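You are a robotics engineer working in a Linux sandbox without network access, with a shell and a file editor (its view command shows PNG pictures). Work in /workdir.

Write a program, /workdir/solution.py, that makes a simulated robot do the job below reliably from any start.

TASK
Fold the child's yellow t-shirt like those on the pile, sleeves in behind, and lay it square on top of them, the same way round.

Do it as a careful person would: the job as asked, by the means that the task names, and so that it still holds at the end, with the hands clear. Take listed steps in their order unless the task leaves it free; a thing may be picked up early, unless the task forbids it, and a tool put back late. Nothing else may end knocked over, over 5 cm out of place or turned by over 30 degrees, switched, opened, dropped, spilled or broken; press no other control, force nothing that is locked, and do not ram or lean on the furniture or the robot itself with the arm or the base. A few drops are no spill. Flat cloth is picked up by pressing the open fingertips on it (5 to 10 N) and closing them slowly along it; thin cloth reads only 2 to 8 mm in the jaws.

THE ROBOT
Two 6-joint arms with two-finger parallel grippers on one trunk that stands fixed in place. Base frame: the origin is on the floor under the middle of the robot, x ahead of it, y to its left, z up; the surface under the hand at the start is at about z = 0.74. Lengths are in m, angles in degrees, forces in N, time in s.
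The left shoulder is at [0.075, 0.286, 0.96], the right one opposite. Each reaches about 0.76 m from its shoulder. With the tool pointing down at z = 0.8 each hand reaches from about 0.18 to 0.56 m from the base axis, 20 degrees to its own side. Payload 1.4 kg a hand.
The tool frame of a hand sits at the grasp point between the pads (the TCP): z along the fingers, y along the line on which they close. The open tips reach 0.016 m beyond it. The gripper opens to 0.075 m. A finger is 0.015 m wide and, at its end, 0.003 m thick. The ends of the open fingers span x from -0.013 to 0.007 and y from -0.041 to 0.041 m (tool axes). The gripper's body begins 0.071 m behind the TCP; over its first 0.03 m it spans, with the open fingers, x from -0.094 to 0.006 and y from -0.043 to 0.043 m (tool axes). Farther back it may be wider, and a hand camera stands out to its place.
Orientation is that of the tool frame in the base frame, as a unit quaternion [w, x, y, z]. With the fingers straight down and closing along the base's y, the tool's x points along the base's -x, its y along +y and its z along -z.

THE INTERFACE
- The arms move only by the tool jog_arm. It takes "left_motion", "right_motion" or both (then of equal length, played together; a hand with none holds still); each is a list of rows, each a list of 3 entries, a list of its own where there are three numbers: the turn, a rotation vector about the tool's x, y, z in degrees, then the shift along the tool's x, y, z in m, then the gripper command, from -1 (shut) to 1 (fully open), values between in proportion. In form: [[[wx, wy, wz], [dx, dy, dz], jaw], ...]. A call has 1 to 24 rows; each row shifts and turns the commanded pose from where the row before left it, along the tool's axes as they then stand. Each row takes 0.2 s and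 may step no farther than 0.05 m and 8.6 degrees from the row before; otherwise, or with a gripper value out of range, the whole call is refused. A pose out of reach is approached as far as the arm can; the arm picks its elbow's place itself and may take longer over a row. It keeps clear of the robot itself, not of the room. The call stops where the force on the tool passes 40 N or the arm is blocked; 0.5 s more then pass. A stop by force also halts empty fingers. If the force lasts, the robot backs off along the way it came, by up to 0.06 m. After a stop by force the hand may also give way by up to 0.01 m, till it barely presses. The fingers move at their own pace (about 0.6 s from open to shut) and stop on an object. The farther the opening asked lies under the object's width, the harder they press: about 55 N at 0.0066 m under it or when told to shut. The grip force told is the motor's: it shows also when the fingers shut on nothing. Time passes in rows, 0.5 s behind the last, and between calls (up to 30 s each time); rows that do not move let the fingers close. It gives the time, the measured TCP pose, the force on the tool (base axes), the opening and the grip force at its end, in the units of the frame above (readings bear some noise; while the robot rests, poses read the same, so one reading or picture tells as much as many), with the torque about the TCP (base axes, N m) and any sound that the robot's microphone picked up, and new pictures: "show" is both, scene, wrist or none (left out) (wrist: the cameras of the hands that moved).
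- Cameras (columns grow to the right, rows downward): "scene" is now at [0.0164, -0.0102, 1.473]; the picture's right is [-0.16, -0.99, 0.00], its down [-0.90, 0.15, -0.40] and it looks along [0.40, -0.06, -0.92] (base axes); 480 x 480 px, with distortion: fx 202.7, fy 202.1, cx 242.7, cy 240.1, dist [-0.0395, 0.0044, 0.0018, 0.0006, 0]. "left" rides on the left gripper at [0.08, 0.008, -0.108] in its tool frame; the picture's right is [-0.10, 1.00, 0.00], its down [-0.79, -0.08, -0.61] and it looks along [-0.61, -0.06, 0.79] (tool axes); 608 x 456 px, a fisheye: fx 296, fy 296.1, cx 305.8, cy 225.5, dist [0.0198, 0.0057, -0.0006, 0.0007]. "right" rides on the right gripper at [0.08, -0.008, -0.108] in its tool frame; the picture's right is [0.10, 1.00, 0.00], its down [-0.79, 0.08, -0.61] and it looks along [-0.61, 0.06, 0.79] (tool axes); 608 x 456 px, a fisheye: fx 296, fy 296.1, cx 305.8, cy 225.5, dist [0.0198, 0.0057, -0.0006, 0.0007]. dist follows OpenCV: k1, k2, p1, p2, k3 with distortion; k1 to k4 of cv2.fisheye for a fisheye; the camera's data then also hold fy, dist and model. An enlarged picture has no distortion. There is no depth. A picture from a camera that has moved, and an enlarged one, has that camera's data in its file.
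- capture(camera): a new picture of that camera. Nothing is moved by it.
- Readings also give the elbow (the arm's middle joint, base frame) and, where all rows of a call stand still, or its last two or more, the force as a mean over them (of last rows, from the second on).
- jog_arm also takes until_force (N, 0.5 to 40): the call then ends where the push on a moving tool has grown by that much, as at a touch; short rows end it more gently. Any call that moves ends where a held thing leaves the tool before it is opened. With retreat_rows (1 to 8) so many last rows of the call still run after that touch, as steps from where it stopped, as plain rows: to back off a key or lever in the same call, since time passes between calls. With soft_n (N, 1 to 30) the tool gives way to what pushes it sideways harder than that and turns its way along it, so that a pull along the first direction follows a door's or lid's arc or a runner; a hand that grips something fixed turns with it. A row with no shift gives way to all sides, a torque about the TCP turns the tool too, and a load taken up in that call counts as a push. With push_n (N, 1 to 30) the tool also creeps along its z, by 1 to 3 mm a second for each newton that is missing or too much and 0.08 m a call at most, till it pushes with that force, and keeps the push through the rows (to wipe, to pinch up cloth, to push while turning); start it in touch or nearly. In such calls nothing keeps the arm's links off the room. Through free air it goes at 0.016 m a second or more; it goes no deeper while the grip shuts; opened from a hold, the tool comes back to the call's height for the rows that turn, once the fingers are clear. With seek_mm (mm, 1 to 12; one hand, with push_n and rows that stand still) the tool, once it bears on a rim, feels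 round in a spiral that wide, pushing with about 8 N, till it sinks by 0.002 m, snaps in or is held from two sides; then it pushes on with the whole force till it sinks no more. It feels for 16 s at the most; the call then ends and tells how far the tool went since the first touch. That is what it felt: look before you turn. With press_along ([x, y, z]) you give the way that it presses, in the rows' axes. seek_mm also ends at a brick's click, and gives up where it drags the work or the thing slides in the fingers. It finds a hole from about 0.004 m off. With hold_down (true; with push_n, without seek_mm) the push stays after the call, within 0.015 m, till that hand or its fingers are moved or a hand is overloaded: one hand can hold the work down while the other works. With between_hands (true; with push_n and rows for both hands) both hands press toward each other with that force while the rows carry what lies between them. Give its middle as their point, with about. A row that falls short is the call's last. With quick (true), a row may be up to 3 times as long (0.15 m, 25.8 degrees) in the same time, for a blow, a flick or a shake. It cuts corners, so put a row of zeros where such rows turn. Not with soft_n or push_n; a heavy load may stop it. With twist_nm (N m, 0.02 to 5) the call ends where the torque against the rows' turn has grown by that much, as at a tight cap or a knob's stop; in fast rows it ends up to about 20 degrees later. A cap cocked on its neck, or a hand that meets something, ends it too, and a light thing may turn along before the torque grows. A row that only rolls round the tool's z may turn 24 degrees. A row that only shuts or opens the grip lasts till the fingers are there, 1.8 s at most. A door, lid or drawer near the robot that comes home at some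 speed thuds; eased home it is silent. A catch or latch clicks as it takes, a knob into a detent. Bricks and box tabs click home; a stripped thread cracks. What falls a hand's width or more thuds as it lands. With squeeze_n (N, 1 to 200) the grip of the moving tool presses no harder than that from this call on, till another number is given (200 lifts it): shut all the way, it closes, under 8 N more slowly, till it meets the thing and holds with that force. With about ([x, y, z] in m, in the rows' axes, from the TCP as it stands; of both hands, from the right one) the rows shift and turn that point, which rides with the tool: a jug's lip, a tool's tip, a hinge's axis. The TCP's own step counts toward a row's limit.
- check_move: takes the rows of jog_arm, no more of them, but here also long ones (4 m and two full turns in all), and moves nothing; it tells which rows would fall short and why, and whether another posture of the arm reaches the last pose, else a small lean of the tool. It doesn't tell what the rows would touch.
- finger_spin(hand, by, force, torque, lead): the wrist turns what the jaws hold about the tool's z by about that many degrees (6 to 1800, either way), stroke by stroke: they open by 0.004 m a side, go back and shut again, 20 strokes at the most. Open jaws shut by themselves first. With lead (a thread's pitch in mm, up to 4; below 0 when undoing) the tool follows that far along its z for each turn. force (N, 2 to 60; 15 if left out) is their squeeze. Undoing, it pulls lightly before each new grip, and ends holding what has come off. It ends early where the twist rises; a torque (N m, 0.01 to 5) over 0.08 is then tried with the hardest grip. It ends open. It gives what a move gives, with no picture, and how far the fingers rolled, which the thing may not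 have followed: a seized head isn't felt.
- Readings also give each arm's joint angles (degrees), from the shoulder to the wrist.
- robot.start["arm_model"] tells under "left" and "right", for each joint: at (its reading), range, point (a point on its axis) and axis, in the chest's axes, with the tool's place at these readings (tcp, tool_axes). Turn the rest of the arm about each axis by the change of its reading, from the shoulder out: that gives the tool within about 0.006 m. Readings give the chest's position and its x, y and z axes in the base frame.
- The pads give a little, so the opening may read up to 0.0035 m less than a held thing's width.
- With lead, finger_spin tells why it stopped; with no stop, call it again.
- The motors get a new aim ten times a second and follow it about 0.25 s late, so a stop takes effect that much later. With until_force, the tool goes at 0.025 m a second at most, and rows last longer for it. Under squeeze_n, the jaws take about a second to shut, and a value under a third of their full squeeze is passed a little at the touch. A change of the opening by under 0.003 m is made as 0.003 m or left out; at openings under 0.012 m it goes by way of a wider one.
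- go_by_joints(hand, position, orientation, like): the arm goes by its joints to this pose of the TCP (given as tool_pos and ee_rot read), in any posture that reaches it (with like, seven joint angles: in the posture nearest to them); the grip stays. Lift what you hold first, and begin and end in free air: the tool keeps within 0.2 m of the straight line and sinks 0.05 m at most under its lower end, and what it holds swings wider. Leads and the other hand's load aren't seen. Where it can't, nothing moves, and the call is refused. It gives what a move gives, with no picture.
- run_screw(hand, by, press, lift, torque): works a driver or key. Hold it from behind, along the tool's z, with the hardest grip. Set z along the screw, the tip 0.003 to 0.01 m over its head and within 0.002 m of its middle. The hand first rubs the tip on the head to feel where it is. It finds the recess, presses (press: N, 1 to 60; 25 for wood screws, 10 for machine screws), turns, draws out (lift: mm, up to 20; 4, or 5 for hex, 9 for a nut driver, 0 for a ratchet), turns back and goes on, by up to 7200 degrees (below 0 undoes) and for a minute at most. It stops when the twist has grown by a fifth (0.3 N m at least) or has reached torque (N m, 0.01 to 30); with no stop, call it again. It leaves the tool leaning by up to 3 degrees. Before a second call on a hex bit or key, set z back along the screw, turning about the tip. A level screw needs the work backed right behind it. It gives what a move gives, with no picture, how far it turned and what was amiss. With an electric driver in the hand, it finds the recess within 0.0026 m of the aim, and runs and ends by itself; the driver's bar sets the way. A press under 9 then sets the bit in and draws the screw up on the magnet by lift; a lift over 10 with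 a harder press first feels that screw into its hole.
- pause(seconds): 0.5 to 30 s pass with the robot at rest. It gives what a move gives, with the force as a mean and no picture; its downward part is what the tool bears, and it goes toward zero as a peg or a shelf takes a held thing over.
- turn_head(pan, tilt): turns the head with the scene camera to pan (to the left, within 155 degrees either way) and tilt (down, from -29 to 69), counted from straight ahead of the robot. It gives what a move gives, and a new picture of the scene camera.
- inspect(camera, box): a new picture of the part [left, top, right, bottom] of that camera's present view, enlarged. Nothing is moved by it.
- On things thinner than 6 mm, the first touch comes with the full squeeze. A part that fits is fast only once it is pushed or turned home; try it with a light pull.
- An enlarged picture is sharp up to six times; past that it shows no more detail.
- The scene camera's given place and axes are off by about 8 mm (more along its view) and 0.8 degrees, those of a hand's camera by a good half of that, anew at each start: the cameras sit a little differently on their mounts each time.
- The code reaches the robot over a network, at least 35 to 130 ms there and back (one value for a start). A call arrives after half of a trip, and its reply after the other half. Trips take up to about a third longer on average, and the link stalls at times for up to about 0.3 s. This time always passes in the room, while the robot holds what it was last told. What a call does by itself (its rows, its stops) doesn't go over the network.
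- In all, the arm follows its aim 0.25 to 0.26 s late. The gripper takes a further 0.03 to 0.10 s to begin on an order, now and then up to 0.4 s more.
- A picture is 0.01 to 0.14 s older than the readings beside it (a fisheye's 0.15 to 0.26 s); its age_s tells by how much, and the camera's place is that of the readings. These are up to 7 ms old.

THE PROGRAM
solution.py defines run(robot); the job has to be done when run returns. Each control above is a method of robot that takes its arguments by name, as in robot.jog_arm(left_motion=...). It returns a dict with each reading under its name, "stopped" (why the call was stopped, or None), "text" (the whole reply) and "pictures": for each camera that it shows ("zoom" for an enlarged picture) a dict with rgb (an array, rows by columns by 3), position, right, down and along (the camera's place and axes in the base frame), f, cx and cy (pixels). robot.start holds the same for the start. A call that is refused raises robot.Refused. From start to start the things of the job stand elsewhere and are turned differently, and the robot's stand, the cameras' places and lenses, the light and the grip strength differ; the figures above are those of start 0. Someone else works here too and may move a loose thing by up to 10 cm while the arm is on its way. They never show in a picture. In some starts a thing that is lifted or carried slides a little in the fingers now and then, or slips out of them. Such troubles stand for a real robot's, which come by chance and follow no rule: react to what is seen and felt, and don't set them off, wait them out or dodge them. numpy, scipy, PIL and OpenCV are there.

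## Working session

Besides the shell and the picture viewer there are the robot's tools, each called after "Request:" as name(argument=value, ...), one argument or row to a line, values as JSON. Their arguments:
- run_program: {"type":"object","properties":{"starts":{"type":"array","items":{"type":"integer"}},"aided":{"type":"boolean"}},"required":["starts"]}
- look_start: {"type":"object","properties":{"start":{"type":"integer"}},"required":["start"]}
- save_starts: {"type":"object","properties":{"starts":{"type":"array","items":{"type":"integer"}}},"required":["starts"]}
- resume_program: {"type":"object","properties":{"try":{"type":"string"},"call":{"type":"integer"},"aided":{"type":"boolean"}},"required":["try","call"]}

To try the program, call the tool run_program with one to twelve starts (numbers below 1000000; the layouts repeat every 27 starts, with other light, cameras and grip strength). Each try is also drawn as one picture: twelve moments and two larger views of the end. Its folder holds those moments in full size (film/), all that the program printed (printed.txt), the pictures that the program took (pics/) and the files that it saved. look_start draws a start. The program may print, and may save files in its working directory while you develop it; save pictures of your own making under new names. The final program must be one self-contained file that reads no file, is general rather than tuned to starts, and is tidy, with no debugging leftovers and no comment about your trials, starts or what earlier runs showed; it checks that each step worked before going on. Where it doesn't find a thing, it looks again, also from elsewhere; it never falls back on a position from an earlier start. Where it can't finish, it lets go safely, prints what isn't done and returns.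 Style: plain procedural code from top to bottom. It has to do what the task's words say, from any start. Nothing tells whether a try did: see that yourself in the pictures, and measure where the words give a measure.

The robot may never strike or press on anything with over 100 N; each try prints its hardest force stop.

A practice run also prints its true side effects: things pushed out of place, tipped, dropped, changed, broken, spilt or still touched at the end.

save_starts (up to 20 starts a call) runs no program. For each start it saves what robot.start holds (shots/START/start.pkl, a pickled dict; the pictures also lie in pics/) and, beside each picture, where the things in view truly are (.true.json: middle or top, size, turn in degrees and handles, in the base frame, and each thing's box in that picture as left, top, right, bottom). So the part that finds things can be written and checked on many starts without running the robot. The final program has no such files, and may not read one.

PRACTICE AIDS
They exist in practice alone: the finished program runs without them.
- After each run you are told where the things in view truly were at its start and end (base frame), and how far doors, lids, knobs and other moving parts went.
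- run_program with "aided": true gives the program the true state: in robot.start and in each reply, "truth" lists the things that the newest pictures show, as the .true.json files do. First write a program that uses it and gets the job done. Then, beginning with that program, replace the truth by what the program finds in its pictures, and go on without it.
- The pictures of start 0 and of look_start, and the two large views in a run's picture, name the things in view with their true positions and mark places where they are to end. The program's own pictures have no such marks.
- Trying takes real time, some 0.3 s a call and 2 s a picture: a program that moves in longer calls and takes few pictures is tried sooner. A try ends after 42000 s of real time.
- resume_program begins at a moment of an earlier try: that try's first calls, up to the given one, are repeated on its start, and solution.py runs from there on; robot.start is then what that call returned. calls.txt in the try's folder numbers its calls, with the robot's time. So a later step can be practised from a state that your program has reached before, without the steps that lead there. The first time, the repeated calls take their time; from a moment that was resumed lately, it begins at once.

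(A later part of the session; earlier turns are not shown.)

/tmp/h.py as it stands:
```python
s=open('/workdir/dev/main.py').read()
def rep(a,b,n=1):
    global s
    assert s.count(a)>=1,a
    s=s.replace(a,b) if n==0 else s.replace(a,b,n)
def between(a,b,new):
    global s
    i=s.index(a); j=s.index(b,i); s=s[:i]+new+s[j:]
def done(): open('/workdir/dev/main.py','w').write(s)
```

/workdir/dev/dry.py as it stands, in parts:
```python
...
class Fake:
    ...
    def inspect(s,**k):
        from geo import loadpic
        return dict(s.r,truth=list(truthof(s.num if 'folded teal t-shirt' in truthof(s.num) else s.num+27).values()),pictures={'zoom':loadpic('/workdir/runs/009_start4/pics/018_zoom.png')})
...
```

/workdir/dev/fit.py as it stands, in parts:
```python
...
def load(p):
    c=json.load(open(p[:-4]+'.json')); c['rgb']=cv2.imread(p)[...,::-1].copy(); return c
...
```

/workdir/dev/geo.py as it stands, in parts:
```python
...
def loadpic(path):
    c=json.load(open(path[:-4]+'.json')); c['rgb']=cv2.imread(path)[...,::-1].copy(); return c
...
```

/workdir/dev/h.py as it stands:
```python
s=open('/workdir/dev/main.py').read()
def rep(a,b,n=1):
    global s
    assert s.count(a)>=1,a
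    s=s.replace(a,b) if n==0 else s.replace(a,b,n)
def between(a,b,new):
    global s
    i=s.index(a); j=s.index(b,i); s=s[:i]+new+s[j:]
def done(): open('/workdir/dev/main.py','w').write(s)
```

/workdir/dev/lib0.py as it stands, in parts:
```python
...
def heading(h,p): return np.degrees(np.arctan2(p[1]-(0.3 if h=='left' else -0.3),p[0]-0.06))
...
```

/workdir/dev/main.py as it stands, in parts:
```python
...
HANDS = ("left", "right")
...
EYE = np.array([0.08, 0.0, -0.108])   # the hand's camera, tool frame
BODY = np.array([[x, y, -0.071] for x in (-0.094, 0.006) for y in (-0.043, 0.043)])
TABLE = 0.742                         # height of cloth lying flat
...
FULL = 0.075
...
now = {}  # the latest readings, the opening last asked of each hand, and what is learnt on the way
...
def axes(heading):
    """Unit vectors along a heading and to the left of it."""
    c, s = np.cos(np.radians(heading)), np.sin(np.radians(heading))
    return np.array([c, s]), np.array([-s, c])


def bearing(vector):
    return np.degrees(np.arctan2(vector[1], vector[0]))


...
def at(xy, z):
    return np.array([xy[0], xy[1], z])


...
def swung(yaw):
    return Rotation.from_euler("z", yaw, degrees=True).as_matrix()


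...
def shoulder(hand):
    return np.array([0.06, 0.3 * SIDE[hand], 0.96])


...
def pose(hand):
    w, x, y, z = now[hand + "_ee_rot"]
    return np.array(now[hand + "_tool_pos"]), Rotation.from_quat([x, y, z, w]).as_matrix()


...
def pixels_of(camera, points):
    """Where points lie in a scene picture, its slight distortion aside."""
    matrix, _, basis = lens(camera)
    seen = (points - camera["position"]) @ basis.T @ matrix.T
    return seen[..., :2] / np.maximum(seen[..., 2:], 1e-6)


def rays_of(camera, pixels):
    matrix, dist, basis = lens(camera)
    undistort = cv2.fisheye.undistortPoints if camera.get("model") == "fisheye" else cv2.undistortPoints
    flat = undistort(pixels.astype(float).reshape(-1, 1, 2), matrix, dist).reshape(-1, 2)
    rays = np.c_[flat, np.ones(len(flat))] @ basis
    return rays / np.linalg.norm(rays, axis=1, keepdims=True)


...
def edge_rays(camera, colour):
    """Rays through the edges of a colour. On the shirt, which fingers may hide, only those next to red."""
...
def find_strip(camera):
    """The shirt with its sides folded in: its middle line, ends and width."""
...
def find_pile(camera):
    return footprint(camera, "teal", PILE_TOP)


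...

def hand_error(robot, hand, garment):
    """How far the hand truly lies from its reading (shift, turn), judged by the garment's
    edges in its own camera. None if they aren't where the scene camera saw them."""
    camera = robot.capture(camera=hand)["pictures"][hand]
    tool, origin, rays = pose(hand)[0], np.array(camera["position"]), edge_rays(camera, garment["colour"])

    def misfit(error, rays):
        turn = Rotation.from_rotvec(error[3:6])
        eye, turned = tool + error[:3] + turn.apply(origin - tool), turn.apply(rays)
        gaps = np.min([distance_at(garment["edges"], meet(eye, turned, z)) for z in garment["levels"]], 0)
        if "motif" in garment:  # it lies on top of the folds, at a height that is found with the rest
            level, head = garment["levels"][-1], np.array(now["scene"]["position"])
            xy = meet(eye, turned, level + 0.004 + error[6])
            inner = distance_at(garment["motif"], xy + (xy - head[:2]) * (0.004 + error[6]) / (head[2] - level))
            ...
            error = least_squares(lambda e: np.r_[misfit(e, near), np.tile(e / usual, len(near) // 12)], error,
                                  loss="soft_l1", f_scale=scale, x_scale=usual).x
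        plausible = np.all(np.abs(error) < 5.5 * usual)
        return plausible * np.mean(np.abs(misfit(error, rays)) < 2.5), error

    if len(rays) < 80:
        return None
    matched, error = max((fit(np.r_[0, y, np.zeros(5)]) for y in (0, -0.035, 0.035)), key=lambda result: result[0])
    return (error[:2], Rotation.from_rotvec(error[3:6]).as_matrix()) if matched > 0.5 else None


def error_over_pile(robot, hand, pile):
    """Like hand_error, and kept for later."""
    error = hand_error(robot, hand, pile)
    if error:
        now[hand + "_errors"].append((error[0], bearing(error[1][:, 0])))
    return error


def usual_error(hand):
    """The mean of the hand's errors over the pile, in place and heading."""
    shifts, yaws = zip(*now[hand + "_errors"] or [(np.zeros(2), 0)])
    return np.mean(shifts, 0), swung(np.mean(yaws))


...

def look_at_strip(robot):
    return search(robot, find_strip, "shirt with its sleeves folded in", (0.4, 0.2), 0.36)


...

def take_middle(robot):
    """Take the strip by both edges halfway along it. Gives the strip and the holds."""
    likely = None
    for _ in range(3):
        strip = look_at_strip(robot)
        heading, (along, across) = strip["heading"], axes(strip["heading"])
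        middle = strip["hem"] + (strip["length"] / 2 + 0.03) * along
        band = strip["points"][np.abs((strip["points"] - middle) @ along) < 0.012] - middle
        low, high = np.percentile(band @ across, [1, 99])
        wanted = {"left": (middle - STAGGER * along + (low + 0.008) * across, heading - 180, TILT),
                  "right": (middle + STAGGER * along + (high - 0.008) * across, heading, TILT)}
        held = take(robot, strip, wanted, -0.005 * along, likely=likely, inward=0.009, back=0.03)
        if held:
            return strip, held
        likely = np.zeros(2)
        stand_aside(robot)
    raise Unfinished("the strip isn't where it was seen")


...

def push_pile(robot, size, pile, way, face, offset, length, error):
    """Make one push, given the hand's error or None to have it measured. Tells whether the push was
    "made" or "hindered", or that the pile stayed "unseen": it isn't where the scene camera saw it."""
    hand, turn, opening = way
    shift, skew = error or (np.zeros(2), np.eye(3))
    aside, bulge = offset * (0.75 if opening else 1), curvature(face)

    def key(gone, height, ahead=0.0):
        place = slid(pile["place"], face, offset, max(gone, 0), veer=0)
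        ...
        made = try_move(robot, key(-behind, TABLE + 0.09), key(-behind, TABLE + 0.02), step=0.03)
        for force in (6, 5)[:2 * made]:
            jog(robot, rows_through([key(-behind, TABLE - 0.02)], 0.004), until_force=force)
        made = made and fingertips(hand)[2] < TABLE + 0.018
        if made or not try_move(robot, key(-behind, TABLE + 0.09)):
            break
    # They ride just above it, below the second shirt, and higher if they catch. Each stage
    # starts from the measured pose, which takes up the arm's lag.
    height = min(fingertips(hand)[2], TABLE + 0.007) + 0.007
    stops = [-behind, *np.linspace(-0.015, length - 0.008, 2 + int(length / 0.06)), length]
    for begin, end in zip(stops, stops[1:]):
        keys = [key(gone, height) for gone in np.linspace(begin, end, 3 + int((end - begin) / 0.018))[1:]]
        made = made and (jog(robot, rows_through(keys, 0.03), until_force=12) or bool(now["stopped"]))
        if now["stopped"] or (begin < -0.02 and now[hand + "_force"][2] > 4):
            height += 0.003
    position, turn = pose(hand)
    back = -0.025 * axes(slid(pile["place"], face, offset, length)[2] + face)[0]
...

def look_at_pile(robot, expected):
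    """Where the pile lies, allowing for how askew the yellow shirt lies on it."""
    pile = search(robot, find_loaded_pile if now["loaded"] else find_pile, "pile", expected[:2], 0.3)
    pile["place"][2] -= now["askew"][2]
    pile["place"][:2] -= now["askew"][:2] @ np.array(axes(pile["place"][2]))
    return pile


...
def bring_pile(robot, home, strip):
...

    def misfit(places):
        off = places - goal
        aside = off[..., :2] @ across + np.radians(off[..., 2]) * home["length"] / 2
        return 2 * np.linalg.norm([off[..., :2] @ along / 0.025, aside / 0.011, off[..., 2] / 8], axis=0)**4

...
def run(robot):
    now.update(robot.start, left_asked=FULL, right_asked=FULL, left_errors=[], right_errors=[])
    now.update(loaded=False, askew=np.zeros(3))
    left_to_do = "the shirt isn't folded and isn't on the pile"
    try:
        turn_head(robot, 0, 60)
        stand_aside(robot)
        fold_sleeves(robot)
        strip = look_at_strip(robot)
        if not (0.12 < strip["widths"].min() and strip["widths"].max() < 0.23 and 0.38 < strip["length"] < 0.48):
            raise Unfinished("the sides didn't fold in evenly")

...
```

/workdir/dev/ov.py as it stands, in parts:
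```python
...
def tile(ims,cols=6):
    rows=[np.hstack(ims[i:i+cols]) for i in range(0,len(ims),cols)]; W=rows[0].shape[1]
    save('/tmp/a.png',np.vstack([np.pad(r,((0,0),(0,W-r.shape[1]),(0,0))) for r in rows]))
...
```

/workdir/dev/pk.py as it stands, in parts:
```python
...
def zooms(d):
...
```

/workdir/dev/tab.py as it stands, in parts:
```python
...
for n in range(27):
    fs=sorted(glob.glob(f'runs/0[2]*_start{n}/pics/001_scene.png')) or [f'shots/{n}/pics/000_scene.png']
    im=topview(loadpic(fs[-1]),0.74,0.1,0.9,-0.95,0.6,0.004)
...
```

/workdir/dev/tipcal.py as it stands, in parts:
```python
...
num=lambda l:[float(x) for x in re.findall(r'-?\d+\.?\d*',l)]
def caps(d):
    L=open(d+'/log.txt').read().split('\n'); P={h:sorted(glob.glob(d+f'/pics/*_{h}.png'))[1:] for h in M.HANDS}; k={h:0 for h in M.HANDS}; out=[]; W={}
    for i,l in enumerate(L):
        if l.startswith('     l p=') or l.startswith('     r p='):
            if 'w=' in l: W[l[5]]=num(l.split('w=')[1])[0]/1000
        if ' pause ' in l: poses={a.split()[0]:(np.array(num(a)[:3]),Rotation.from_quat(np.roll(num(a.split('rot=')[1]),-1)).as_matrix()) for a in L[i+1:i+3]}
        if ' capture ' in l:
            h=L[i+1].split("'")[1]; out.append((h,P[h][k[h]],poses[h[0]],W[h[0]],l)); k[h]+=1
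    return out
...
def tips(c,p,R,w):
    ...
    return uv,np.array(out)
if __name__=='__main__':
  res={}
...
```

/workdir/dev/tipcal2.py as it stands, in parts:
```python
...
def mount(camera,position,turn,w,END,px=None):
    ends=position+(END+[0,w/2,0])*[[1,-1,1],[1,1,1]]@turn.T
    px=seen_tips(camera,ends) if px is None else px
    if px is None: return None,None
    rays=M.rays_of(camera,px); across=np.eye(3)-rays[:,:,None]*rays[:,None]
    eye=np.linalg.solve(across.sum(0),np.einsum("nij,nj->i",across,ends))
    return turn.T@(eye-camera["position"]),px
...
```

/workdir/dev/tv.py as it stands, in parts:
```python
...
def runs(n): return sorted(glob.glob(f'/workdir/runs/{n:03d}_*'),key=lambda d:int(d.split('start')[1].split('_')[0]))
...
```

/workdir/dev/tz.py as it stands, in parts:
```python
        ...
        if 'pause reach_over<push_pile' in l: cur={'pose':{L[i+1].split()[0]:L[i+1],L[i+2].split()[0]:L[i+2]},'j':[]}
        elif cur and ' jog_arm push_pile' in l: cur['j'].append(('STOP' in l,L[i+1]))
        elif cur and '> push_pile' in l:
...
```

```bash
cd /workdir; python3 dev/tipcal2.py 46 48 49 2>&1 | tail -8; ls shots | tr '\n' ' '
```

```text
346 missing 77
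[0.003, 0.002, 0.016] mean [-2.  -0.2  1.8] sd [4.2 3.1 5.1] within [ 0.6  1.4  2.4 24.6] 75 vs 50 [-0.   0.   0.2] 48
[0.003, 0.001, 0.016] mean [-4.6 -0.2  6.2] sd [4.1 3.  5. ] within [ 0.7  1.5  2.2 25.5] 75 vs 50 [ 0.4 -0.  -0.7] 48
[0.003, 0.003, 0.016] mean [ 0.6 -0.2 -2.5] sd [4.3 3.2 5.2] within [ 0.8  1.9  3.1 25.4] 75 vs 50 [-0.5  0.   1. ] 48
0 1 10 109 11 12 13 136 14 15 16 163 17 18 19 190 2 20 21 217 22 23 24 244 25 26 27 271 28 280 29 298 3 30 4 400 401 402 403 404 405 406 407 408 409 410 411 412 413 414 415 416 417 418 419 420 421 422 423 424 425 426 427 428 429 430 431 432 433 434 435 436 437 438 5 54 55 6 7 8 81 82 9 
```

```bash
cd /workdir; cat > /tmp/t.py <<'EOF'
import sys; sys.path.insert(0,'/workdir/dev')
from tipcal2 import *
import pickle,os
END=np.array([0.003,0.002,0.016]); E=[]; miss=[]
for s in sorted(os.listdir('shots'),key=int):
    st=pickle.load(open(f'shots/{s}/start.pkl','rb')); M.now.update(st)
    for h in M.HANDS:
        c=st['pictures'][h]; e,px=mount(c,*M.pose(h),st[h+'_grip_width'],END)
        if e is None: miss.append(c['rgb'][120:280,160:460])
        else: E.append(e*1000)
E=np.array(E); print(len(E),len(miss),E.mean(0).round(1),np.median(E,0).round(1),E.std(0).round(1),np.sort(np.linalg.norm(E,axis=1))[-6:].round())
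D=pickle.load(open('/tmp/tips.pkl','rb'))
m=[loadpic(a[7])['rgb'][120:280,160:460] for a in D if a[6] is None]
bad=[]
G=[a for a in D if a[6] is not None]; EE=np.array([mount(a[3],a[4],a[5],a[2],END,a[6])[0] for a in G])*1000
key=[(a[0],a[1]) for a in G]; med={k:np.median(EE[[i for i,q in enumerate(key) if q==k]],0) for k in set(key)}
for a,e in zip(G,EE):
    if np.linalg.norm(e-med[a[0],a[1]])>3:
        im=loadpic(a[7])['rgb'].copy()
        for u,v in a[6]: cv2.circle(im,(int(u),int(v)),2,(0,255,255),-1)
        bad.append(im[120:280,160:460])
print(len(bad))
tile(miss[:6]+m[::4][:18]+bad[:6],6)
EOF
python3 /tmp/t.py
```

```text
96 70 [-1.5  0.2  1.2] [-1.5 -0.   1.4] [3.9 3.1 5. ] [13. 13. 13. 14. 14. 17.]
6
```

View /tmp/a.png

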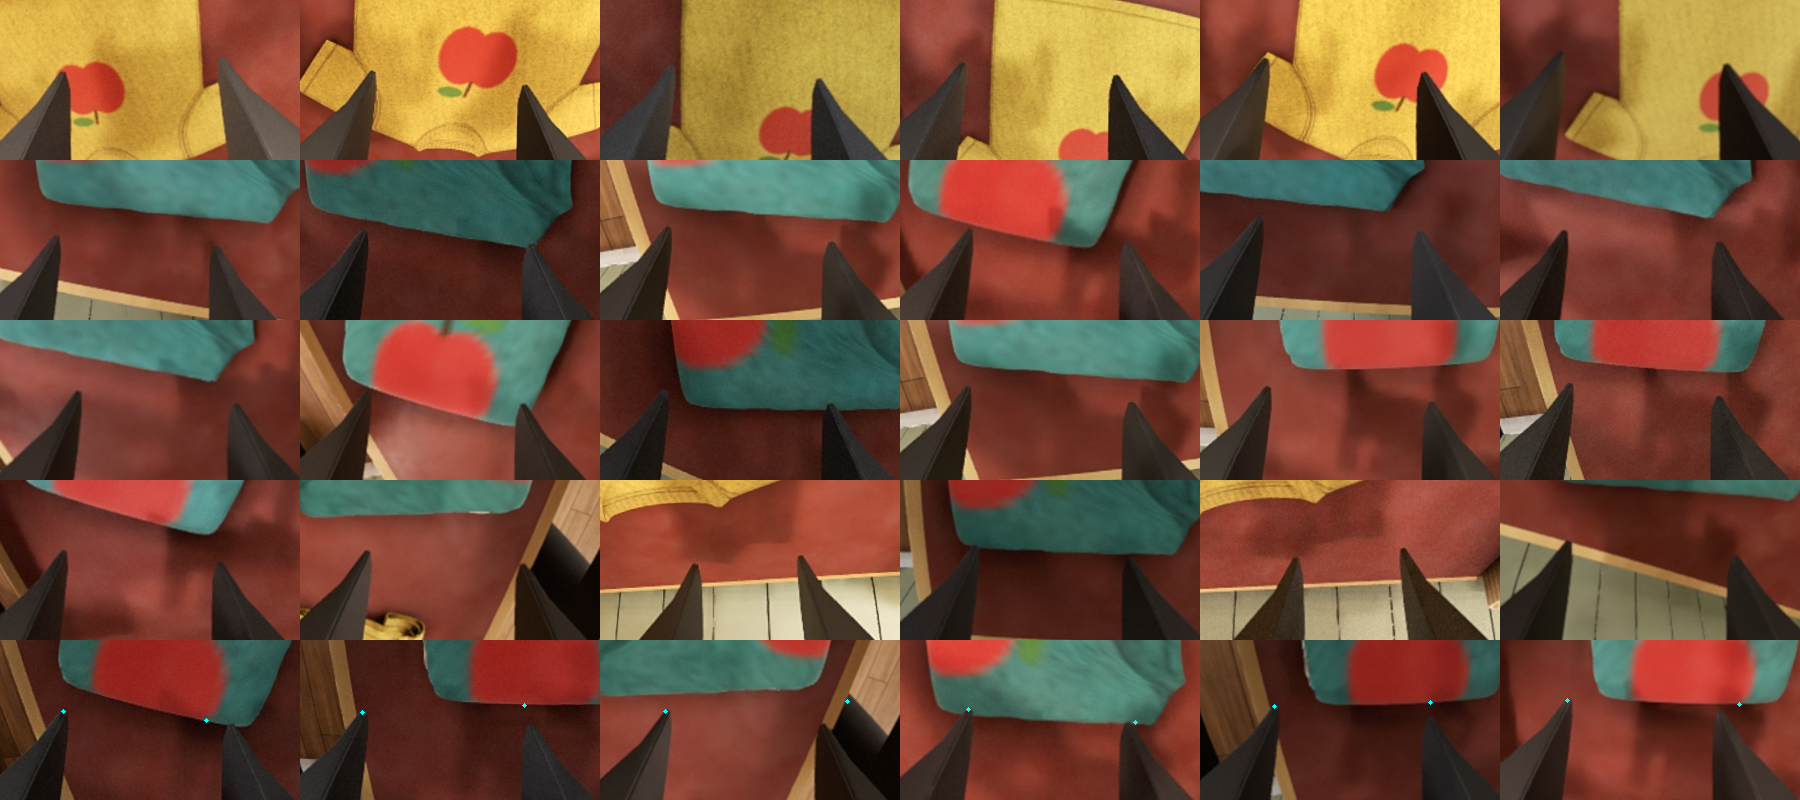

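```bash
cd /workdir; cat > /tmp/t2.py <<'EOF'
import sys; sys.path.insert(0,'/workdir/dev')
import tipcal2
from tipcal2 import *
import pickle,os
def make(k,frac,blur):
  def seen_tips(camera,ends):
    rgb=cv2.GaussianBlur(camera["rgb"].astype(np.float32),(0,0),blur); vivid=rgb.max(-1)-k*rgb.min(-1); pixels=[]
    for u,v in M.pixels_of(camera,ends).astype(int)-26:
        window=vivid[v:v+70,u:u+52]
        finger,behind=np.percentile(window[45:],15),np.percentile(window[:12],10)
        labels=cv2.connectedComponents((window<finger+frac*(behind-finger)).astype(np.uint8))[1]
        rows,columns=np.nonzero(labels==1+np.bincount(labels[-1],minlength=2)[1:].argmax())
        if behind<finger+12 or len(rows)<200 or rows.min()<2: return None
        pixels.append([u+columns[rows<rows.min()+4].mean(),v+rows.min()])
    return np.array(pixels)
  return seen_tips
END=np.array([0.0025,0.0023,0.016])
S=[]
for s in sorted(os.listdir('shots'),key=int):
    st=pickle.load(open(f'shots/{s}/start.pkl','rb')); M.now.update(st)
    for h in M.HANDS: S.append((st['pictures'][h],*M.pose(h),st[h+'_grip_width']))
D=pickle.load(open('/tmp/tips.pkl','rb')); C=[loadpic(a[7]) for a in D]
for k,frac,blur in ((1,0.5,0.7),(0.8,0.5,0.7),(0.6,0.5,0.7),(0.8,0.4,0.7),(0.8,0.6,0.7)):
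    tipcal2.seen_tips=make(k,frac,blur)
    E=[mount(*a,END)[0] for a in S]; miss=sum(e is None for e in E); E=np.array([e for e in E if e is not None])*1000
    R=[(a[0],a[1],a[2],mount(c,a[4],a[5],a[2],END)[0]) for a,c in zip(D,C)]; m2=sum(r[3] is None for r in R); R=[r for r in R if r[3] is not None]
    EE=np.array([r[3] for r in R])*1000; key=[r[:2] for r in R]; med={q:np.median(EE[[i for i,x in enumerate(key) if x==q]],0) for q in set(key)}
    r=EE-np.array([med[q] for q in key]); big=np.array([a[2]>0.06 for a in R])
    print(k,frac,'start miss',miss,'mean',E.mean(0).round(1),'sd',E.std(0).round(1),'max',np.sort(np.linalg.norm(E,axis=1))[-3:].round(),'| run miss',m2,'mean',np.mean(list(med.values()),0).round(1),'within',np.percentile(np.linalg.norm(r,axis=1),[50,90,97,100]).round(1),'75-50',(np.median(r[big],0)-np.median(r[~big],0)).round(1))
EOF
python3 /tmp/t2.py
```

```text
1 0.5 start miss 1 mean [-2.4  0.7  0.3] sd [4.3 3.1 4.9] max [16. 22. 24.] | run miss 45 mean [-1.8 -0.1  0.7] within [ 0.8  1.9 15.9 31.3] 75-50 [-0.1  0.   0.4]
0.8 0.5 start miss 1 mean [-2.3  0.7  0.2] sd [4.2 3.1 4.8] max [15. 16. 22.] | run miss 15 mean [-1.8 -0.2  0.6] within [ 0.9  1.6  3.4 20.7] 75-50 [-0.1  0.   0.6]
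0.6 0.5 start miss 1 mean [-2.3  0.7  0.1] sd [4.1 3.  4.7] max [14. 14. 16.] | run miss 9 mean [-1.8 -0.2  0.6] within [ 0.8  1.4  2.  25.9] 75-50 [-0.2  0.   0.7]
0.8 0.4 start miss 0 mean [-2.3  0.8  0.4] sd [4.3 3.1 4.8] max [15. 17. 20.] | run miss 15 mean [-1.7 -0.2  0.7] within [ 0.8  1.5  2.2 19. ] 75-50 [-0.1  0.1  0.6]
0.8 0.6 start miss 1 mean [-2.4  0.7 -0. ] sd [4.3 3.1 4.9] max [16. 17. 22.] | run miss 16 mean [-1.9 -0.2  0.4] within [ 0.8  1.7 14.6 31.8] 75-50 [-0.1  0.   0.5]
```

```bash
cd /workdir; cat > /tmp/e.py <<'EOF'
exec(open('/workdir/dev/h.py').read())
rep('''BODY = np.array(''','''NAIL = np.array([0.005, 0.0021, 0.015])  # a fingertip's end as that camera sees it, beyond half the opening
BODY = np.array(''')
rep('''def hand_error(robot, hand, garment):
''','''def gauge_camera(hand, camera):
    """Note how far the hand's camera sits from its given place (tool frame), judged
    by where it sees the open fingertips: grey against the colours of table and cloth."""
    position, turn = pose(hand)
    ends = position + (NAIL + [0, now[hand + "_grip_width"] / 2, 0]) * [[1, -1, 1], [1, 1, 1]] @ turn.T
    rgb = cv2.GaussianBlur(camera["rgb"].astype(np.float32), (0, 0), 0.7)
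    vivid, pixels = rgb.max(-1) - 0.6 * rgb.min(-1), []
    for u, v in pixels_of(camera, ends).astype(int) - 26:
        window = vivid[v:v + 70, u:u + 52]
        finger, behind = np.percentile(window[45:], 15), np.percentile(window[:12], 10)
        labels = cv2.connectedComponents((window < 0.55 * finger + 0.45 * behind).astype(np.uint8))[1]
        rows, columns = np.nonzero(labels == 1 + np.bincount(labels[-1], minlength=2)[1:].argmax())
        if behind > finger + 12 and len(rows) > 200 and rows.min() > 1:
            pixels.append([u + columns[rows < rows.min() + 4].mean(), v + rows.min()])
    if len(pixels) == 2 and now[hand + "_grip_width"] > 0.04:
        rays = rays_of(camera, np.array(pixels))
        across = np.eye(3) - rays[:, :, None] * rays[:, None]
        off = np.linalg.solve(across.sum(0), np.einsum("nij,nj->i", across, ends)) - camera["position"]
        if np.linalg.norm(off) < 0.02:
            now[hand + "_mounts"].append(turn.T @ off)


def hand_error(robot, hand, garment):
''')
rep('''    tool, origin, rays = pose(hand)[0], np.array(camera["position"]), edge_rays(camera, garment["colour"])
''','''    gauge_camera(hand, camera)
    tool, rays = pose(hand)[0], edge_rays(camera, garment["colour"])
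    origin = camera["position"] + pose(hand)[1] @ np.median(now[hand + "_mounts"] or [np.zeros(3)], 0)
''')
rep('''    now.update(robot.start, left_asked=FULL, right_asked=FULL, left_errors=[], right_errors=[])
    now.update(loaded=False, askew=np.zeros(3))
''','''    now.update(robot.start, loaded=False, askew=np.zeros(3))
    for hand in HANDS:
        now.update({hand + "_asked": FULL, hand + "_errors": [], hand + "_mounts": []})
        gauge_camera(hand, now["pictures"][hand])
''')
done()
EOF
python3 /tmp/e.py
cat > dev/cal3.py <<'EOF'
import sys; sys.path.insert(0,'/workdir/dev')
from tipcal import *
import inspect, pickle
src=inspect.getsource(M.hand_error).replace('(error[:2], Rot','(error[:3], Rot'); exec(src,M.__dict__)
class Rb:
    def capture(s,camera): return {'pictures':{camera:s.c}}
def one(d):
    z=zooms(d); C=caps(d); out=[]; M.now['scene']=loadpic(d+'/pics/001_scene.png')
    def setp(h,p,R,w): M.now.update({h+'_tool_pos':p,h+'_ee_rot':np.roll(Rotation.from_matrix(R).as_quat(),1),h+'_grip_width':w})
    for h in M.HANDS: M.now[h+'_mounts']=[]
    for h,f,(p,R),w,l in C: setp(h,p,R,w); M.gauge_camera(h,loadpic(f))
    mounts={h:np.median(M.now[h+'_mounts'],0) for h in M.HANDS}; g=M.gauge_camera; M.gauge_camera=lambda *a:None
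    L=open(d+'/log.txt').read().split('\n')
    for h,f,(p,R),w,l in C:
        n=int(l.split()[0][1:]); zz=[a for a in z if int(a[1].split()[0][1:])<n]
        if 'take_middle' in l: G=M.find_strip(loadpic([a for a in zz if 'look_at_strip' in a[1]][-1][0]))
        elif 'error_over_pile' in l: G=M.find_pile(loadpic([a for a in zz if 'look_at_pile' in a[1] or 'look<search<job' in a[1] or a[1].split()[2]=='look<search'][-1][0]))
        else: continue
        if G is None: continue
        r=Rb(); r.c=loadpic(f); setp(h,p,R,w); e=[]
        for m in ([],[mounts[h]]): M.now[h+'_mounts']=m; e.append(M.hand_error(r,h,G))
        touch=None
        if 'push_pile' in l:
            i=L.index(l); J=[k for k in range(i,i+9) if ' jog_arm push_pile' in L[k]]
            if len(J)>=3 and 'STOP' in L[J[2]]: touch=(np.array(num(L[J[2]+1])[:3])+R@M.TIP)[2]
        out.append(dict(start=d[-3:],run=d.split('/')[-1][:3],h=h,kind='strip' if 'take_middle' in l else 'push' if 'push_pile' in l else 'over',p=p,R=R,w=w,e=e,touch=touch,heading=G.get('heading'),mount=mounts[h]))
    M.gauge_camera=g
    return out
if __name__=='__main__':
    from multiprocessing import Pool
    D=sum([runs(int(n)) for n in sys.argv[1:]],[])
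    pickle.dump(sum(Pool(4).map(one,D),[]),open('/tmp/cal3.pkl','wb'))
EOF
nproc; time python3 dev/cal3.py 48 49 2>&1 | tail -5
cat > /tmp/t3.py <<'EOF'
import pickle,numpy as np,sys; sys.path.insert(0,'/workdir/dev')
import main as M
from scipy.spatial.transform import Rotation
D=pickle.load(open('/tmp/cal3.pkl','rb')); print(len(D),'bad',[sum(a['e'][k] is None for a in D) for k in (0,1)])
D=[a for a in D if a['e'][0] and a['e'][1]]
T=[a for a in D if a['touch']]
for k in (0,1):
    z=np.array([a['touch']+a['e'][k][0][2] for a in T]); print('true touch z',z.mean().round(4),z.std().round(4),'raw sd',np.std([a['touch'] for a in T]).round(4),'shift sd',(np.std([a['e'][k][0] for a in D],0)*1000).round(1))
for s in sorted({a['start'] for a in D}):
    S={a['h']:a for a in D if a['start']==s and a['kind']=='strip'}
    if len(S)<2: continue
    A,B=M.axes(S['left']['heading']); d={h:(S[h]['e'][1][0]-S[h]['e'][0][0])[:2]*1000 for h in S}
    P=[a for a in D if a['start']==s and a['h']=='right' and a['kind']!='strip']
    roll=[np.degrees(Rotation.from_matrix(a['e'][1][1]).as_rotvec()@a['R'][:,0]) for a in P]
    print(s,f"along {(d['right']+d['left'])@A/2:+5.1f} stagger {(d['right']-d['left'])@A:+5.1f} across l {d['left']@B:+4.1f} r {d['right']@B:+4.1f} | roll err",np.round(roll,1))
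EOF
python3 /tmp/t3.py
```

```text
2
187 bad [0, 0]
true touch z 0.7411 0.0059 raw sd 0.0026 shift sd [8.9 9.8 6.9]
true touch z 0.7407 0.0033 raw sd 0.0026 shift sd [8.5 9.3 5.4]
648 along  +1.3 stagger  -4.4 across l +0.7 r -4.4 | roll err [-0.3 -0.2 -1.1  2.4]
650 along  -4.4 stagger  -3.3 across l -1.7 r +0.3 | roll err [ 0.7  6.4  5.1 -6. ]
652 along  +3.0 stagger -11.7 across l -1.8 r -3.8 | roll err [ 0.5 -0.6 -0.  -0.9]
654 along  -1.9 stagger  -6.1 across l +3.1 r +1.8 | roll err [ 2.7  0.6  0.5  1.5 -0.   1.1 -1.3]
655 along  +2.4 stagger  -6.8 across l -0.3 r +0.9 | roll err [-0.1  1.2  0.9 -1.5]
656 along  +4.9 stagger  +3.5 across l +3.3 r -1.8 | roll err [ 0.8 -2.5 -0.4 -0.4  0.4]
657 along  -5.5 stagger  +2.3 across l -3.6 r -3.7 | roll err [-0.1 -0.6  0.3 -1. ]
660 along  -0.1 stagger  +4.7 across l +1.1 r -1.9 | roll err [ 4.4  2.7  2.4  3.2 -3.9]
663 along  -0.1 stagger  -1.2 across l -2.5 r +5.8 | roll err [ 3.9  2.5  2.6 -2.8]
665 along  +6.8 stagger  +4.1 across l -3.5 r -2.5 | roll err [ 0.7 -0.6  1.2  0.3]
666 along  -1.2 stagger +10.3 across l +0.7 r +4.4 | roll err [ 1.8 -0.2  1.9  1.9 -1.7]
671 along  -0.7 stagger  +6.0 across l -1.2 r -0.4 | roll err [-6.5  1.5  4.1 -1.8 -2.7  2.9 -5.6]
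676 along  -4.9 stagger  +0.6 across l -0.8 r -1.7 | roll err [ 2.4  1.7  2.2 -2.8]
678 along  +4.3 stagger  -3.8 across l +2.0 r +3.2 | roll err [-1.1  1.9 -1.4  0.2  0.2 -0.4]
680 along  +6.4 stagger +16.6 across l -2.4 r -2.2 | roll err [-0.1  0.6 -0.4 -1.7 -0.5  1. ]
685 along  -4.3 stagger +12.0 across l -2.6 r -1.8 | roll err [ 0.2 -1.6  0.5 -1.3 -0.2 -0.9  0.2]
686 along  -5.1 stagger  -6.1 across l +5.0 r +2.5 | roll err [-1.9  0.4 -0.   0.1]
688 along  +3.8 stagger  +5.0 across l +1.7 r +1.7 | roll err [-2.3 -2.7  3.2]
691 along  -3.9 stagger  -5.0 across l +1.1 r +0.3 | roll err [ 1.9  1.7  0.8  2.  -1.5]
696 along  -3.1 stagger  -3.4 across l -2.9 r -5.0 | roll err [ 0.6  1.9  2.2 -2.3 -2.5]
697 along  -2.1 stagger  -6.8 across l -0.6 r +4.1 | roll err [-2.2 -1.6 -1.3  2.5]
699 along  +1.5 stagger  -9.3 across l -8.3 r +3.0 | roll err [ 0.5 -0.1  1.3]
700 along  +1.5 stagger  +3.1 across l +0.7 r +2.8 | roll err [ 0.7  0.2 -1.9  0.9  0.7 -0.  -0.6]
701 along  +2.5 stagger  -1.2 across l +4.6 r -1.9 | roll err [ 2.4 -0.   0.5 -0.2]
real	1m31.588s
user	2m47.759s
sys	0m5.761s
```

```bash
cd /workdir; cat > /tmp/t4.py <<'EOF'
import pickle,numpy as np,sys; sys.path.insert(0,'/workdir/dev')
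import main as M
from scipy.spatial.transform import Rotation
D=[a for a in pickle.load(open('/tmp/cal3.pkl','rb')) if a['kind']!='strip' and a['h']=='right']
for a in D:
    a['v']=np.degrees(Rotation.from_matrix(a['e'][1][1]).as_rotvec()); a['s']=a['e'][1][0]*1000
    a['F']={'base':np.eye(3),'az':M.swung(M.bearing(a['p']-M.shoulder('right'))),'tool':a['R']}
print('rms raw',np.sqrt(np.mean([a['v']**2 for a in D],0)).round(2),'roll',np.sqrt(np.mean([(a['v']@a['R'][:,0])**2 for a in D])).round(2),'shift',np.sqrt(np.mean([a['s']**2 for a in D],0)).round(1))
for fr in ('base','az','tool'):
    r=[];q=[];roll=[]
    for a in D:
        O=[b for b in D if b['start']==a['start'] and b is not a]
        pv=a['F'][fr]@np.mean([b['F'][fr].T@b['v'] for b in O],0); ps=a['F'][fr]@np.mean([b['F'][fr].T@b['s'] for b in O],0)
        r.append(a['v']-pv); q.append(a['s']-ps); roll.append((a['v']-pv)@a['R'][:,0])
    print(fr,'rot',np.sqrt(np.mean(np.square(r),0)).round(2),'roll',np.sqrt(np.mean(np.square(roll))).round(2),'shift',np.sqrt(np.mean(np.square(q),0)).round(1))
R=pickle.load(open('/tmp/tz.pkl','rb'))
import glob,re
n=s=0
for f in glob.glob('/workdir/runs/04[689]_*/log.txt'):
    L=open(f).read().split('\n'); k=0
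    for l in L:
        if 'pause reach_over<push_pile' in l: k=0
        if ' jog_arm push_pile' in l:
            k+=1
            if k>3: n+=1; s+='STOP' in l
print('ride stages',n,'stopped',s)
h=np.concatenate([[p[2]-a['z'] for p in a['ride']] for a in R if a['ride']]); print('ride-touch',np.percentile(h*1000,[1,10,50,90,99]).round(1))
zz=np.concatenate([[p[2] for p in a['ride']] for a in R if a['ride']]); ff=np.concatenate([a['fz'] for a in R if a['ride']])
for lo in range(-2,16,2):
    m=(h*1000>=lo)&(h*1000<lo+2)
    if m.any(): print(lo,m.sum(),'Fz',ff[m].mean().round(1),(ff[m]>2).mean().round(2))
EOF
python3 /tmp/t4.py
```

```text
rms raw [2.13 2.33 1.97] roll 2.06 shift [7.9 8.5 4.2]
base rot [2.21 1.29 0.49] roll 1.15 shift [3.8 7.3 3.3]
az rot [2.11 1.25 0.49] roll 1.08 shift [5.2 8.4 3.3]
tool rot [2.16 2.57 0.71] roll 2.44 shift [9.3 8.2 3.6]
ride stages 1673 stopped 37
ride-touch [-21.   4.   7.   9.  13.]
0 6 Fz -0.6 0.0
2 44 Fz -0.9 0.0
4 272 Fz -0.8 0.0
6 614 Fz -0.4 0.01
8 275 Fz 0.4 0.08
10 67 Fz 1.7 0.24
12 16 Fz 2.9 0.5
14 6 Fz 1.7 0.33
```

```bash
cd /workdir; cat > /tmp/e.py <<'EOF'
exec(open('/workdir/dev/h.py').read())
rep('''        now[hand + "_errors"].append((error[0], bearing(error[1][:, 0])))
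''','''        now[hand + "_errors"].append(error)
''')
rep('''    """The mean of the hand's errors over the pile, in place and heading."""
    shifts, yaws = zip(*now[hand + "_errors"] or [(np.zeros(2), 0)])
    return np.mean(shifts, 0), swung(np.mean(yaws))
''','''    """The mean of the hand's errors over the pile."""
    shifts, turns = zip(*now[hand + "_errors"] or [(np.zeros(2), np.eye(3))])
    return np.mean(shifts, 0), Rotation.from_matrix(np.array(turns)).mean().as_matrix()
''')
rep("TABLE + 0.007) + 0.007","TABLE + 0.007) + 0.005")
rep('''    def misfit(places):
        return 2 * np.linalg.norm((places - home["place"]) / [0.027, 0.027, 19], axis=-1)**4
''','''    goal = home["place"] + at(0.008 * axes(home["place"][2])[0], 0)  # the lowest shirt lags toward its folded end

    def misfit(places):
        return 2 * np.linalg.norm((places - goal) / [0.027, 0.027, 19], axis=-1)**4
''')
done()
EOF
python3 /tmp/e.py; awk 'length>120' dev/main.py; cp dev/main.py dev/main_050.py; cat dev/main.py dev/wrap.py > solution.py; grep -n "pictures\|hand_error" dev/dry2.py | head; python3 dev/dry2.py 0 4 18 -e 2>&1 | tail -8
```

```text
56:    M.search=search; M.push_pile=pp; M.hand_error=lambda *a:(RNG.uniform(-1,1,2)*0.02*('-e' in sys.argv),Rot.from_rotvec(RNG.uniform(-1,1,3)*0.06*('-e' in sys.argv)).as_matrix())
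Done: the shirt is folded and lies square on the pile.
0 [ 0.41 -0.52] 10 t 247 bad 0  7
Done: the shirt is folded and lies square on the pile.
4 [ 0.42 -0.44] -15 t 224 bad 0  6
Done: the shirt is folded and lies square on the pile.
18 [ 0.53 -0.52] -20 t 290 bad 1  9
      88 push_pile/pp right [ 0.303 -0.245  0.74 ] [-16.  42. 130.  36.  59. 118.] 0.274
```

Request:
run_program(
  starts=[665,671,691,688,680,686,697,685,689,694,695,650],
)

```text
start 665: the program ran to its end; ended at 402 s after 194 calls; force stops 0; side effects: none; picture: runs/050_start665/film.png
truly, at the start (base frame, m): yellow t-shirt middle [0.509, -0.107, 0.742], its own corners (two of the hem, then the upper outer ends) [[0.292, 0.078, 0.742], [0.265, -0.254, 0.742], [0.603, -0.367, 0.743], [0.644, 0.136, 0.743]], the middle of its top edge [0.711, -0.123, 0.742], 100% lying open
truly, at the end (base frame, m): yellow t-shirt middle [0.508, -0.498, 0.794], its own corners (two of the hem, then the upper outer ends) [[0.616, -0.457, 0.783], [0.605, -0.517, 0.79], [0.583, -0.478, 0.787], [0.528, -0.566, 0.8]], the middle of its top edge [0.617, -0.485, 0.786], 27% lying open
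Done: the shirt is folded and lies square on the pile.

start 671: the program ran to its end; ended at 465 s after 226 calls; force stops 0; side effects: none; picture: runs/050_start671/film.png
truly, at the start (base frame, m): yellow t-shirt middle [0.484, 0.096, 0.742], its own corners (two of the hem, then the upper outer ends) [[0.259, 0.27, 0.742], [0.247, -0.062, 0.742], [0.59, -0.16, 0.743], [0.608, 0.344, 0.743]], the middle of its top edge [0.687, 0.089, 0.742], 100% lying open; folded teal t-shirt middle [0.366, -0.262, 0.771], turned -80.0 degrees; folded white t-shirt middle [0.377, -0.251, 0.75], turned -83.0 degrees
truly, at the end (base frame, m): yellow t-shirt middle [0.368, -0.262, 0.794], its own corners (two of the hem, then the upper outer ends) [[0.474, -0.235, 0.79], [0.459, -0.302, 0.79], [0.42, -0.211, 0.794], [0.391, -0.315, 0.801]], the middle of its top edge [0.481, -0.241, 0.79], 29% lying open
Done: the shirt is folded and lies square on the pile.

start 691: the program ran to its end; ended at 385 s after 189 calls; force stops 0; side effects: none; picture: runs/050_start691/film.png
truly, at the start (base frame, m): yellow t-shirt middle [0.496, -0.105, 0.742], its own corners (two of the hem, then the upper outer ends) [[0.265, 0.063, 0.742], [0.264, -0.27, 0.742], [0.609, -0.358, 0.743], [0.612, 0.147, 0.743]], the middle of its top edge [0.699, -0.106, 0.742], 100% lying open; folded teal t-shirt middle [0.443, -0.538, 0.771], turned -94.0 degrees; folded white t-shirt middle [0.453, -0.539, 0.75], turned -97.0 degrees
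truly, at the end (base frame, m): yellow t-shirt middle [0.432, -0.511, 0.794], its own corners (two of the hem, then the upper outer ends) [[0.545, -0.501, 0.792], [0.536, -0.54, 0.791], [0.485, -0.476, 0.792], [0.454, -0.571, 0.8]], the middle of its top edge [0.54, -0.509, 0.795], 26% lying open; folded teal t-shirt middle [0.432, -0.522, 0.771], turned -96.0 degrees; folded white t-shirt middle [0.44, -0.523, 0.75], turned -98.0 degrees
Done: the shirt is folded and lies square on the pile.

start 688: the program ran to its end; ended at 330 s after 153 calls; force stops 0; side effects: none; picture: runs/050_start688/film.png
truly, at the start (base frame, m): yellow t-shirt middle [0.511, -0.014, 0.742], its own corners (two of the hem, then the upper outer ends) [[0.284, 0.158, 0.742], [0.275, -0.174, 0.742], [0.618, -0.269, 0.742], [0.632, 0.235, 0.743]], the middle of its top edge [0.714, -0.02, 0.742], 100% lying open; folded teal t-shirt middle [0.418, -0.441, 0.771], turned -101.0 degrees; folded white t-shirt middle [0.428, -0.443, 0.75], turned -104.0 degrees
truly, at the end (base frame, m): yellow t-shirt middle [0.409, -0.432, 0.795], its own corners (two of the hem, then the upper outer ends) [[0.526, -0.449, 0.796], [0.514, -0.476, 0.791], [0.474, -0.389, 0.795], [0.425, -0.491, 0.802]], the middle of its top edge [0.509, -0.443, 0.799], 25% lying open; folded teal t-shirt middle [0.409, -0.435, 0.771], turned -107.0 degrees; folded white t-shirt middle [0.415, -0.431, 0.75], turned -110.0 degrees
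Done: the shirt is folded and lies square on the pile.

start 680: the program ran to its end; ended at 352 s after 165 calls; force stops 0; side effects: none; picture: runs/050_start680/film.png
truly, at the start (base frame, m): yellow t-shirt middle [0.438, -0.013, 0.742], its own corners (two of the hem, then the upper outer ends) [[0.196, 0.137, 0.742], [0.219, -0.195, 0.742], [0.57, -0.256, 0.743], [0.535, 0.247, 0.743]], the middle of its top edge [0.64, 0.002, 0.742], 100% lying open; folded teal t-shirt middle [0.441, -0.393, 0.771], turned -65.0 degrees; folded white t-shirt middle [0.448, -0.387, 0.75], turned -68.0 degrees
truly, at the end (base frame, m): yellow t-shirt middle [0.442, -0.393, 0.797], its own corners (two of the hem, then the upper outer ends) [[0.553, -0.353, 0.785], [0.538, -0.352, 0.795], [0.454, -0.339, 0.79], [0.478, -0.437, 0.796]], the middle of its top edge [0.531, -0.342, 0.799], 24% lying open; folded teal t-shirt middle [0.443, -0.39, 0.771], turned -69.0 degrees
Done: the shirt is folded and lies square on the pile.

start 686: the program ran to its end; ended at 416 s after 192 calls; force stops 0; side effects: none; picture: runs/050_start686/film.png
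truly, at the start (base frame, m): yellow t-shirt middle [0.444, -0.122, 0.742], its own corners (two of the hem, then the upper outer ends) [[0.21, 0.041, 0.742], [0.215, -0.292, 0.742], [0.562, -0.373, 0.743], [0.555, 0.132, 0.743]], the middle of its top edge [0.647, -0.119, 0.742], 100% lying open; folded teal t-shirt middle [0.414, -0.578, 0.771], turned -70.0 degrees; folded white t-shirt middle [0.423, -0.569, 0.75], turned -72.0 degrees
truly, at the end (base frame, m): yellow t-shirt middle [0.412, -0.568, 0.795], its own corners (two of the hem, then the upper outer ends) [[0.523, -0.532, 0.793], [0.525, -0.563, 0.792], [0.464, -0.508, 0.791], [0.441, -0.628, 0.795]], the middle of its top edge [0.51, -0.558, 0.793], 25% lying open; folded teal t-shirt middle [0.416, -0.578, 0.771], turned -83.0 degrees; folded white t-shirt middle [0.425, -0.573, 0.75], turned -86.0 degrees
Done: the shirt is folded and lies square on the pile.

start 697: the program ran to its end; ended at 329 s after 152 calls; force stops 0; side effects: none; picture: runs/050_start697/film.png
truly, at the start (base frame, m): yellow t-shirt middle [0.446, -0.074, 0.742], its own corners (two of the hem, then the upper outer ends) [[0.223, 0.103, 0.742], [0.207, -0.229, 0.742], [0.548, -0.332, 0.743], [0.573, 0.172, 0.743]], the middle of its top edge [0.649, -0.084, 0.742], 100% lying open; folded teal t-shirt middle [0.365, -0.42, 0.771], turned -113.0 degrees; folded white t-shirt middle [0.374, -0.415, 0.75], turned -116.0 degrees
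truly, at the end (base frame, m): yellow t-shirt middle [0.346, -0.395, 0.795], its own corners (two of the hem, then the upper outer ends) [[0.45, -0.423, 0.797], [0.441, -0.464, 0.792], [0.416, -0.375, 0.792], [0.363, -0.465, 0.797]], the middle of its top edge [0.433, -0.442, 0.796], 26% lying open; folded teal t-shirt middle [0.342, -0.405, 0.771], turned -115.0 degrees; folded white t-shirt middle [0.336, -0.397, 0.75], turned -114.0 degrees
Done: the shirt is folded and lies square on the pile.

start 685: the program ran to its end; ended at 461 s after 214 calls; force stops 0; side effects: none; picture: runs/050_start685/film.png
truly, at the start (base frame, m): yellow t-shirt middle [0.556, 0.097, 0.742], its own corners (two of the hem, then the upper outer ends) [[0.318, 0.254, 0.742], [0.331, -0.078, 0.742], [0.681, -0.15, 0.743], [0.66, 0.354, 0.742]], the middle of its top edge [0.759, 0.105, 0.742], 100% lying open; folded teal t-shirt middle [0.553, -0.329, 0.771], turned -111.0 degrees
truly, at the end (base frame, m): yellow t-shirt middle [0.534, -0.321, 0.795], its own corners (two of the hem, then the upper outer ends) [[0.65, -0.339, 0.782], [0.616, -0.386, 0.79], [0.561, -0.304, 0.799], [0.517, -0.397, 0.796]], the middle of its top edge [0.632, -0.366, 0.791], 25% lying open
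Done: the shirt is folded and lies square on the pile.

start 689: the program ran to its end; ended at 353 s after 169 calls; force stops 0; side effects: none; picture: runs/050_start689/film.png
truly, at the start (base frame, m): yellow t-shirt middle [0.443, 0.071, 0.742], its own corners (two of the hem, then the upper outer ends) [[0.217, 0.244, 0.742], [0.207, -0.089, 0.742], [0.55, -0.185, 0.743], [0.565, 0.319, 0.743]], the middle of its top edge [0.646, 0.065, 0.742], 100% lying open; folded teal t-shirt middle [0.434, -0.3, 0.771], turned -87.0 degrees; folded white t-shirt middle [0.445, -0.294, 0.75], turned -90.0 degrees
truly, at the end (base frame, m): yellow t-shirt middle [0.405, -0.292, 0.795], its own corners (two of the hem, then the upper outer ends) [[0.518, -0.272, 0.785], [0.506, -0.303, 0.792], [0.455, -0.236, 0.792], [0.438, -0.348, 0.799]], the middle of its top edge [0.511, -0.28, 0.793], 25% lying open
Done: the shirt is folded and lies square on the pile.

start 694: the program ran to its end; ended at 364 s after 171 calls; force stops 0; side effects: none; picture: runs/050_start694/film.png
truly, at the start (base frame, m): yellow t-shirt middle [0.477, 0.081, 0.742], its own corners (two of the hem, then the upper outer ends) [[0.243, 0.244, 0.742], [0.248, -0.088, 0.742], [0.595, -0.169, 0.743], [0.588, 0.335, 0.743]], the middle of its top edge [0.68, 0.084, 0.742], 100% lying open; folded teal t-shirt middle [0.538, -0.354, 0.771], turned -65.0 degrees
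truly, at the end (base frame, m): yellow t-shirt middle [0.512, -0.355, 0.795], its own corners (two of the hem, then the upper outer ends) [[0.621, -0.307, 0.787], [0.62, -0.354, 0.791], [0.531, -0.297, 0.79], [0.555, -0.415, 0.8]], the middle of its top edge [0.602, -0.299, 0.793], 26% lying open
Done: the shirt is folded and lies square on the pile.

start 695: the program ran to its end; ended at 420 s after 206 calls; force stops 0; side effects: none; picture: runs/050_start695/film.png
truly, at the start (base frame, m): yellow t-shirt middle [0.436, -0.069, 0.742], its own corners (two of the hem, then the upper outer ends) [[0.205, 0.098, 0.742], [0.204, -0.235, 0.742], [0.55, -0.322, 0.743], [0.552, 0.183, 0.743]], the middle of its top edge [0.639, -0.07, 0.742], 100% lying open; folded teal t-shirt middle [0.367, -0.455, 0.771], turned -95.0 degrees; folded white t-shirt middle [0.377, -0.457, 0.75], turned -98.0 degrees
truly, at the end (base frame, m): yellow t-shirt middle [0.364, -0.434, 0.794], its own corners (two of the hem, then the upper outer ends) [[0.487, -0.454, 0.793], [0.453, -0.516, 0.792], [0.409, -0.383, 0.792], [0.366, -0.501, 0.795]], the middle of its top edge [0.469, -0.449, 0.796], 26% lying open; folded teal t-shirt middle [0.37, -0.443, 0.771], turned -103.0 degrees; folded white t-shirt middle [0.375, -0.445, 0.75], turned -105.0 degrees
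Done: the shirt is folded and lies square on the pile.

start 650: the program ran to its end; ended at 409 s after 195 calls; force stops 0; side effects: none; picture: runs/050_start650/film.png
truly, at the start (base frame, m): yellow t-shirt middle [0.499, -0.017, 0.742], its own corners (two of the hem, then the upper outer ends) [[0.278, 0.162, 0.742], [0.258, -0.17, 0.742], [0.599, -0.276, 0.743], [0.628, 0.228, 0.743]], the middle of its top edge [0.702, -0.029, 0.742], 100% lying open; folded teal t-shirt middle [0.431, -0.464, 0.771], turned -61.0 degrees; folded white t-shirt middle [0.438, -0.46, 0.75], turned -64.0 degrees
truly, at the end (base frame, m): yellow t-shirt middle [0.43, -0.452, 0.794], its own corners (two of the hem, then the upper outer ends) [[0.487, -0.34, 0.788], [0.505, -0.389, 0.792], [0.472, -0.387, 0.791], [0.482, -0.502, 0.803]], the middle of its top edge [0.514, -0.384, 0.791], 27% lying open; folded teal t-shirt middle [0.435, -0.462, 0.771], turned -61.0 degrees; folded white t-shirt middle [0.442, -0.459, 0.75], turned -59.0 degrees
Done: the shirt is folded and lies square on the pile.
```

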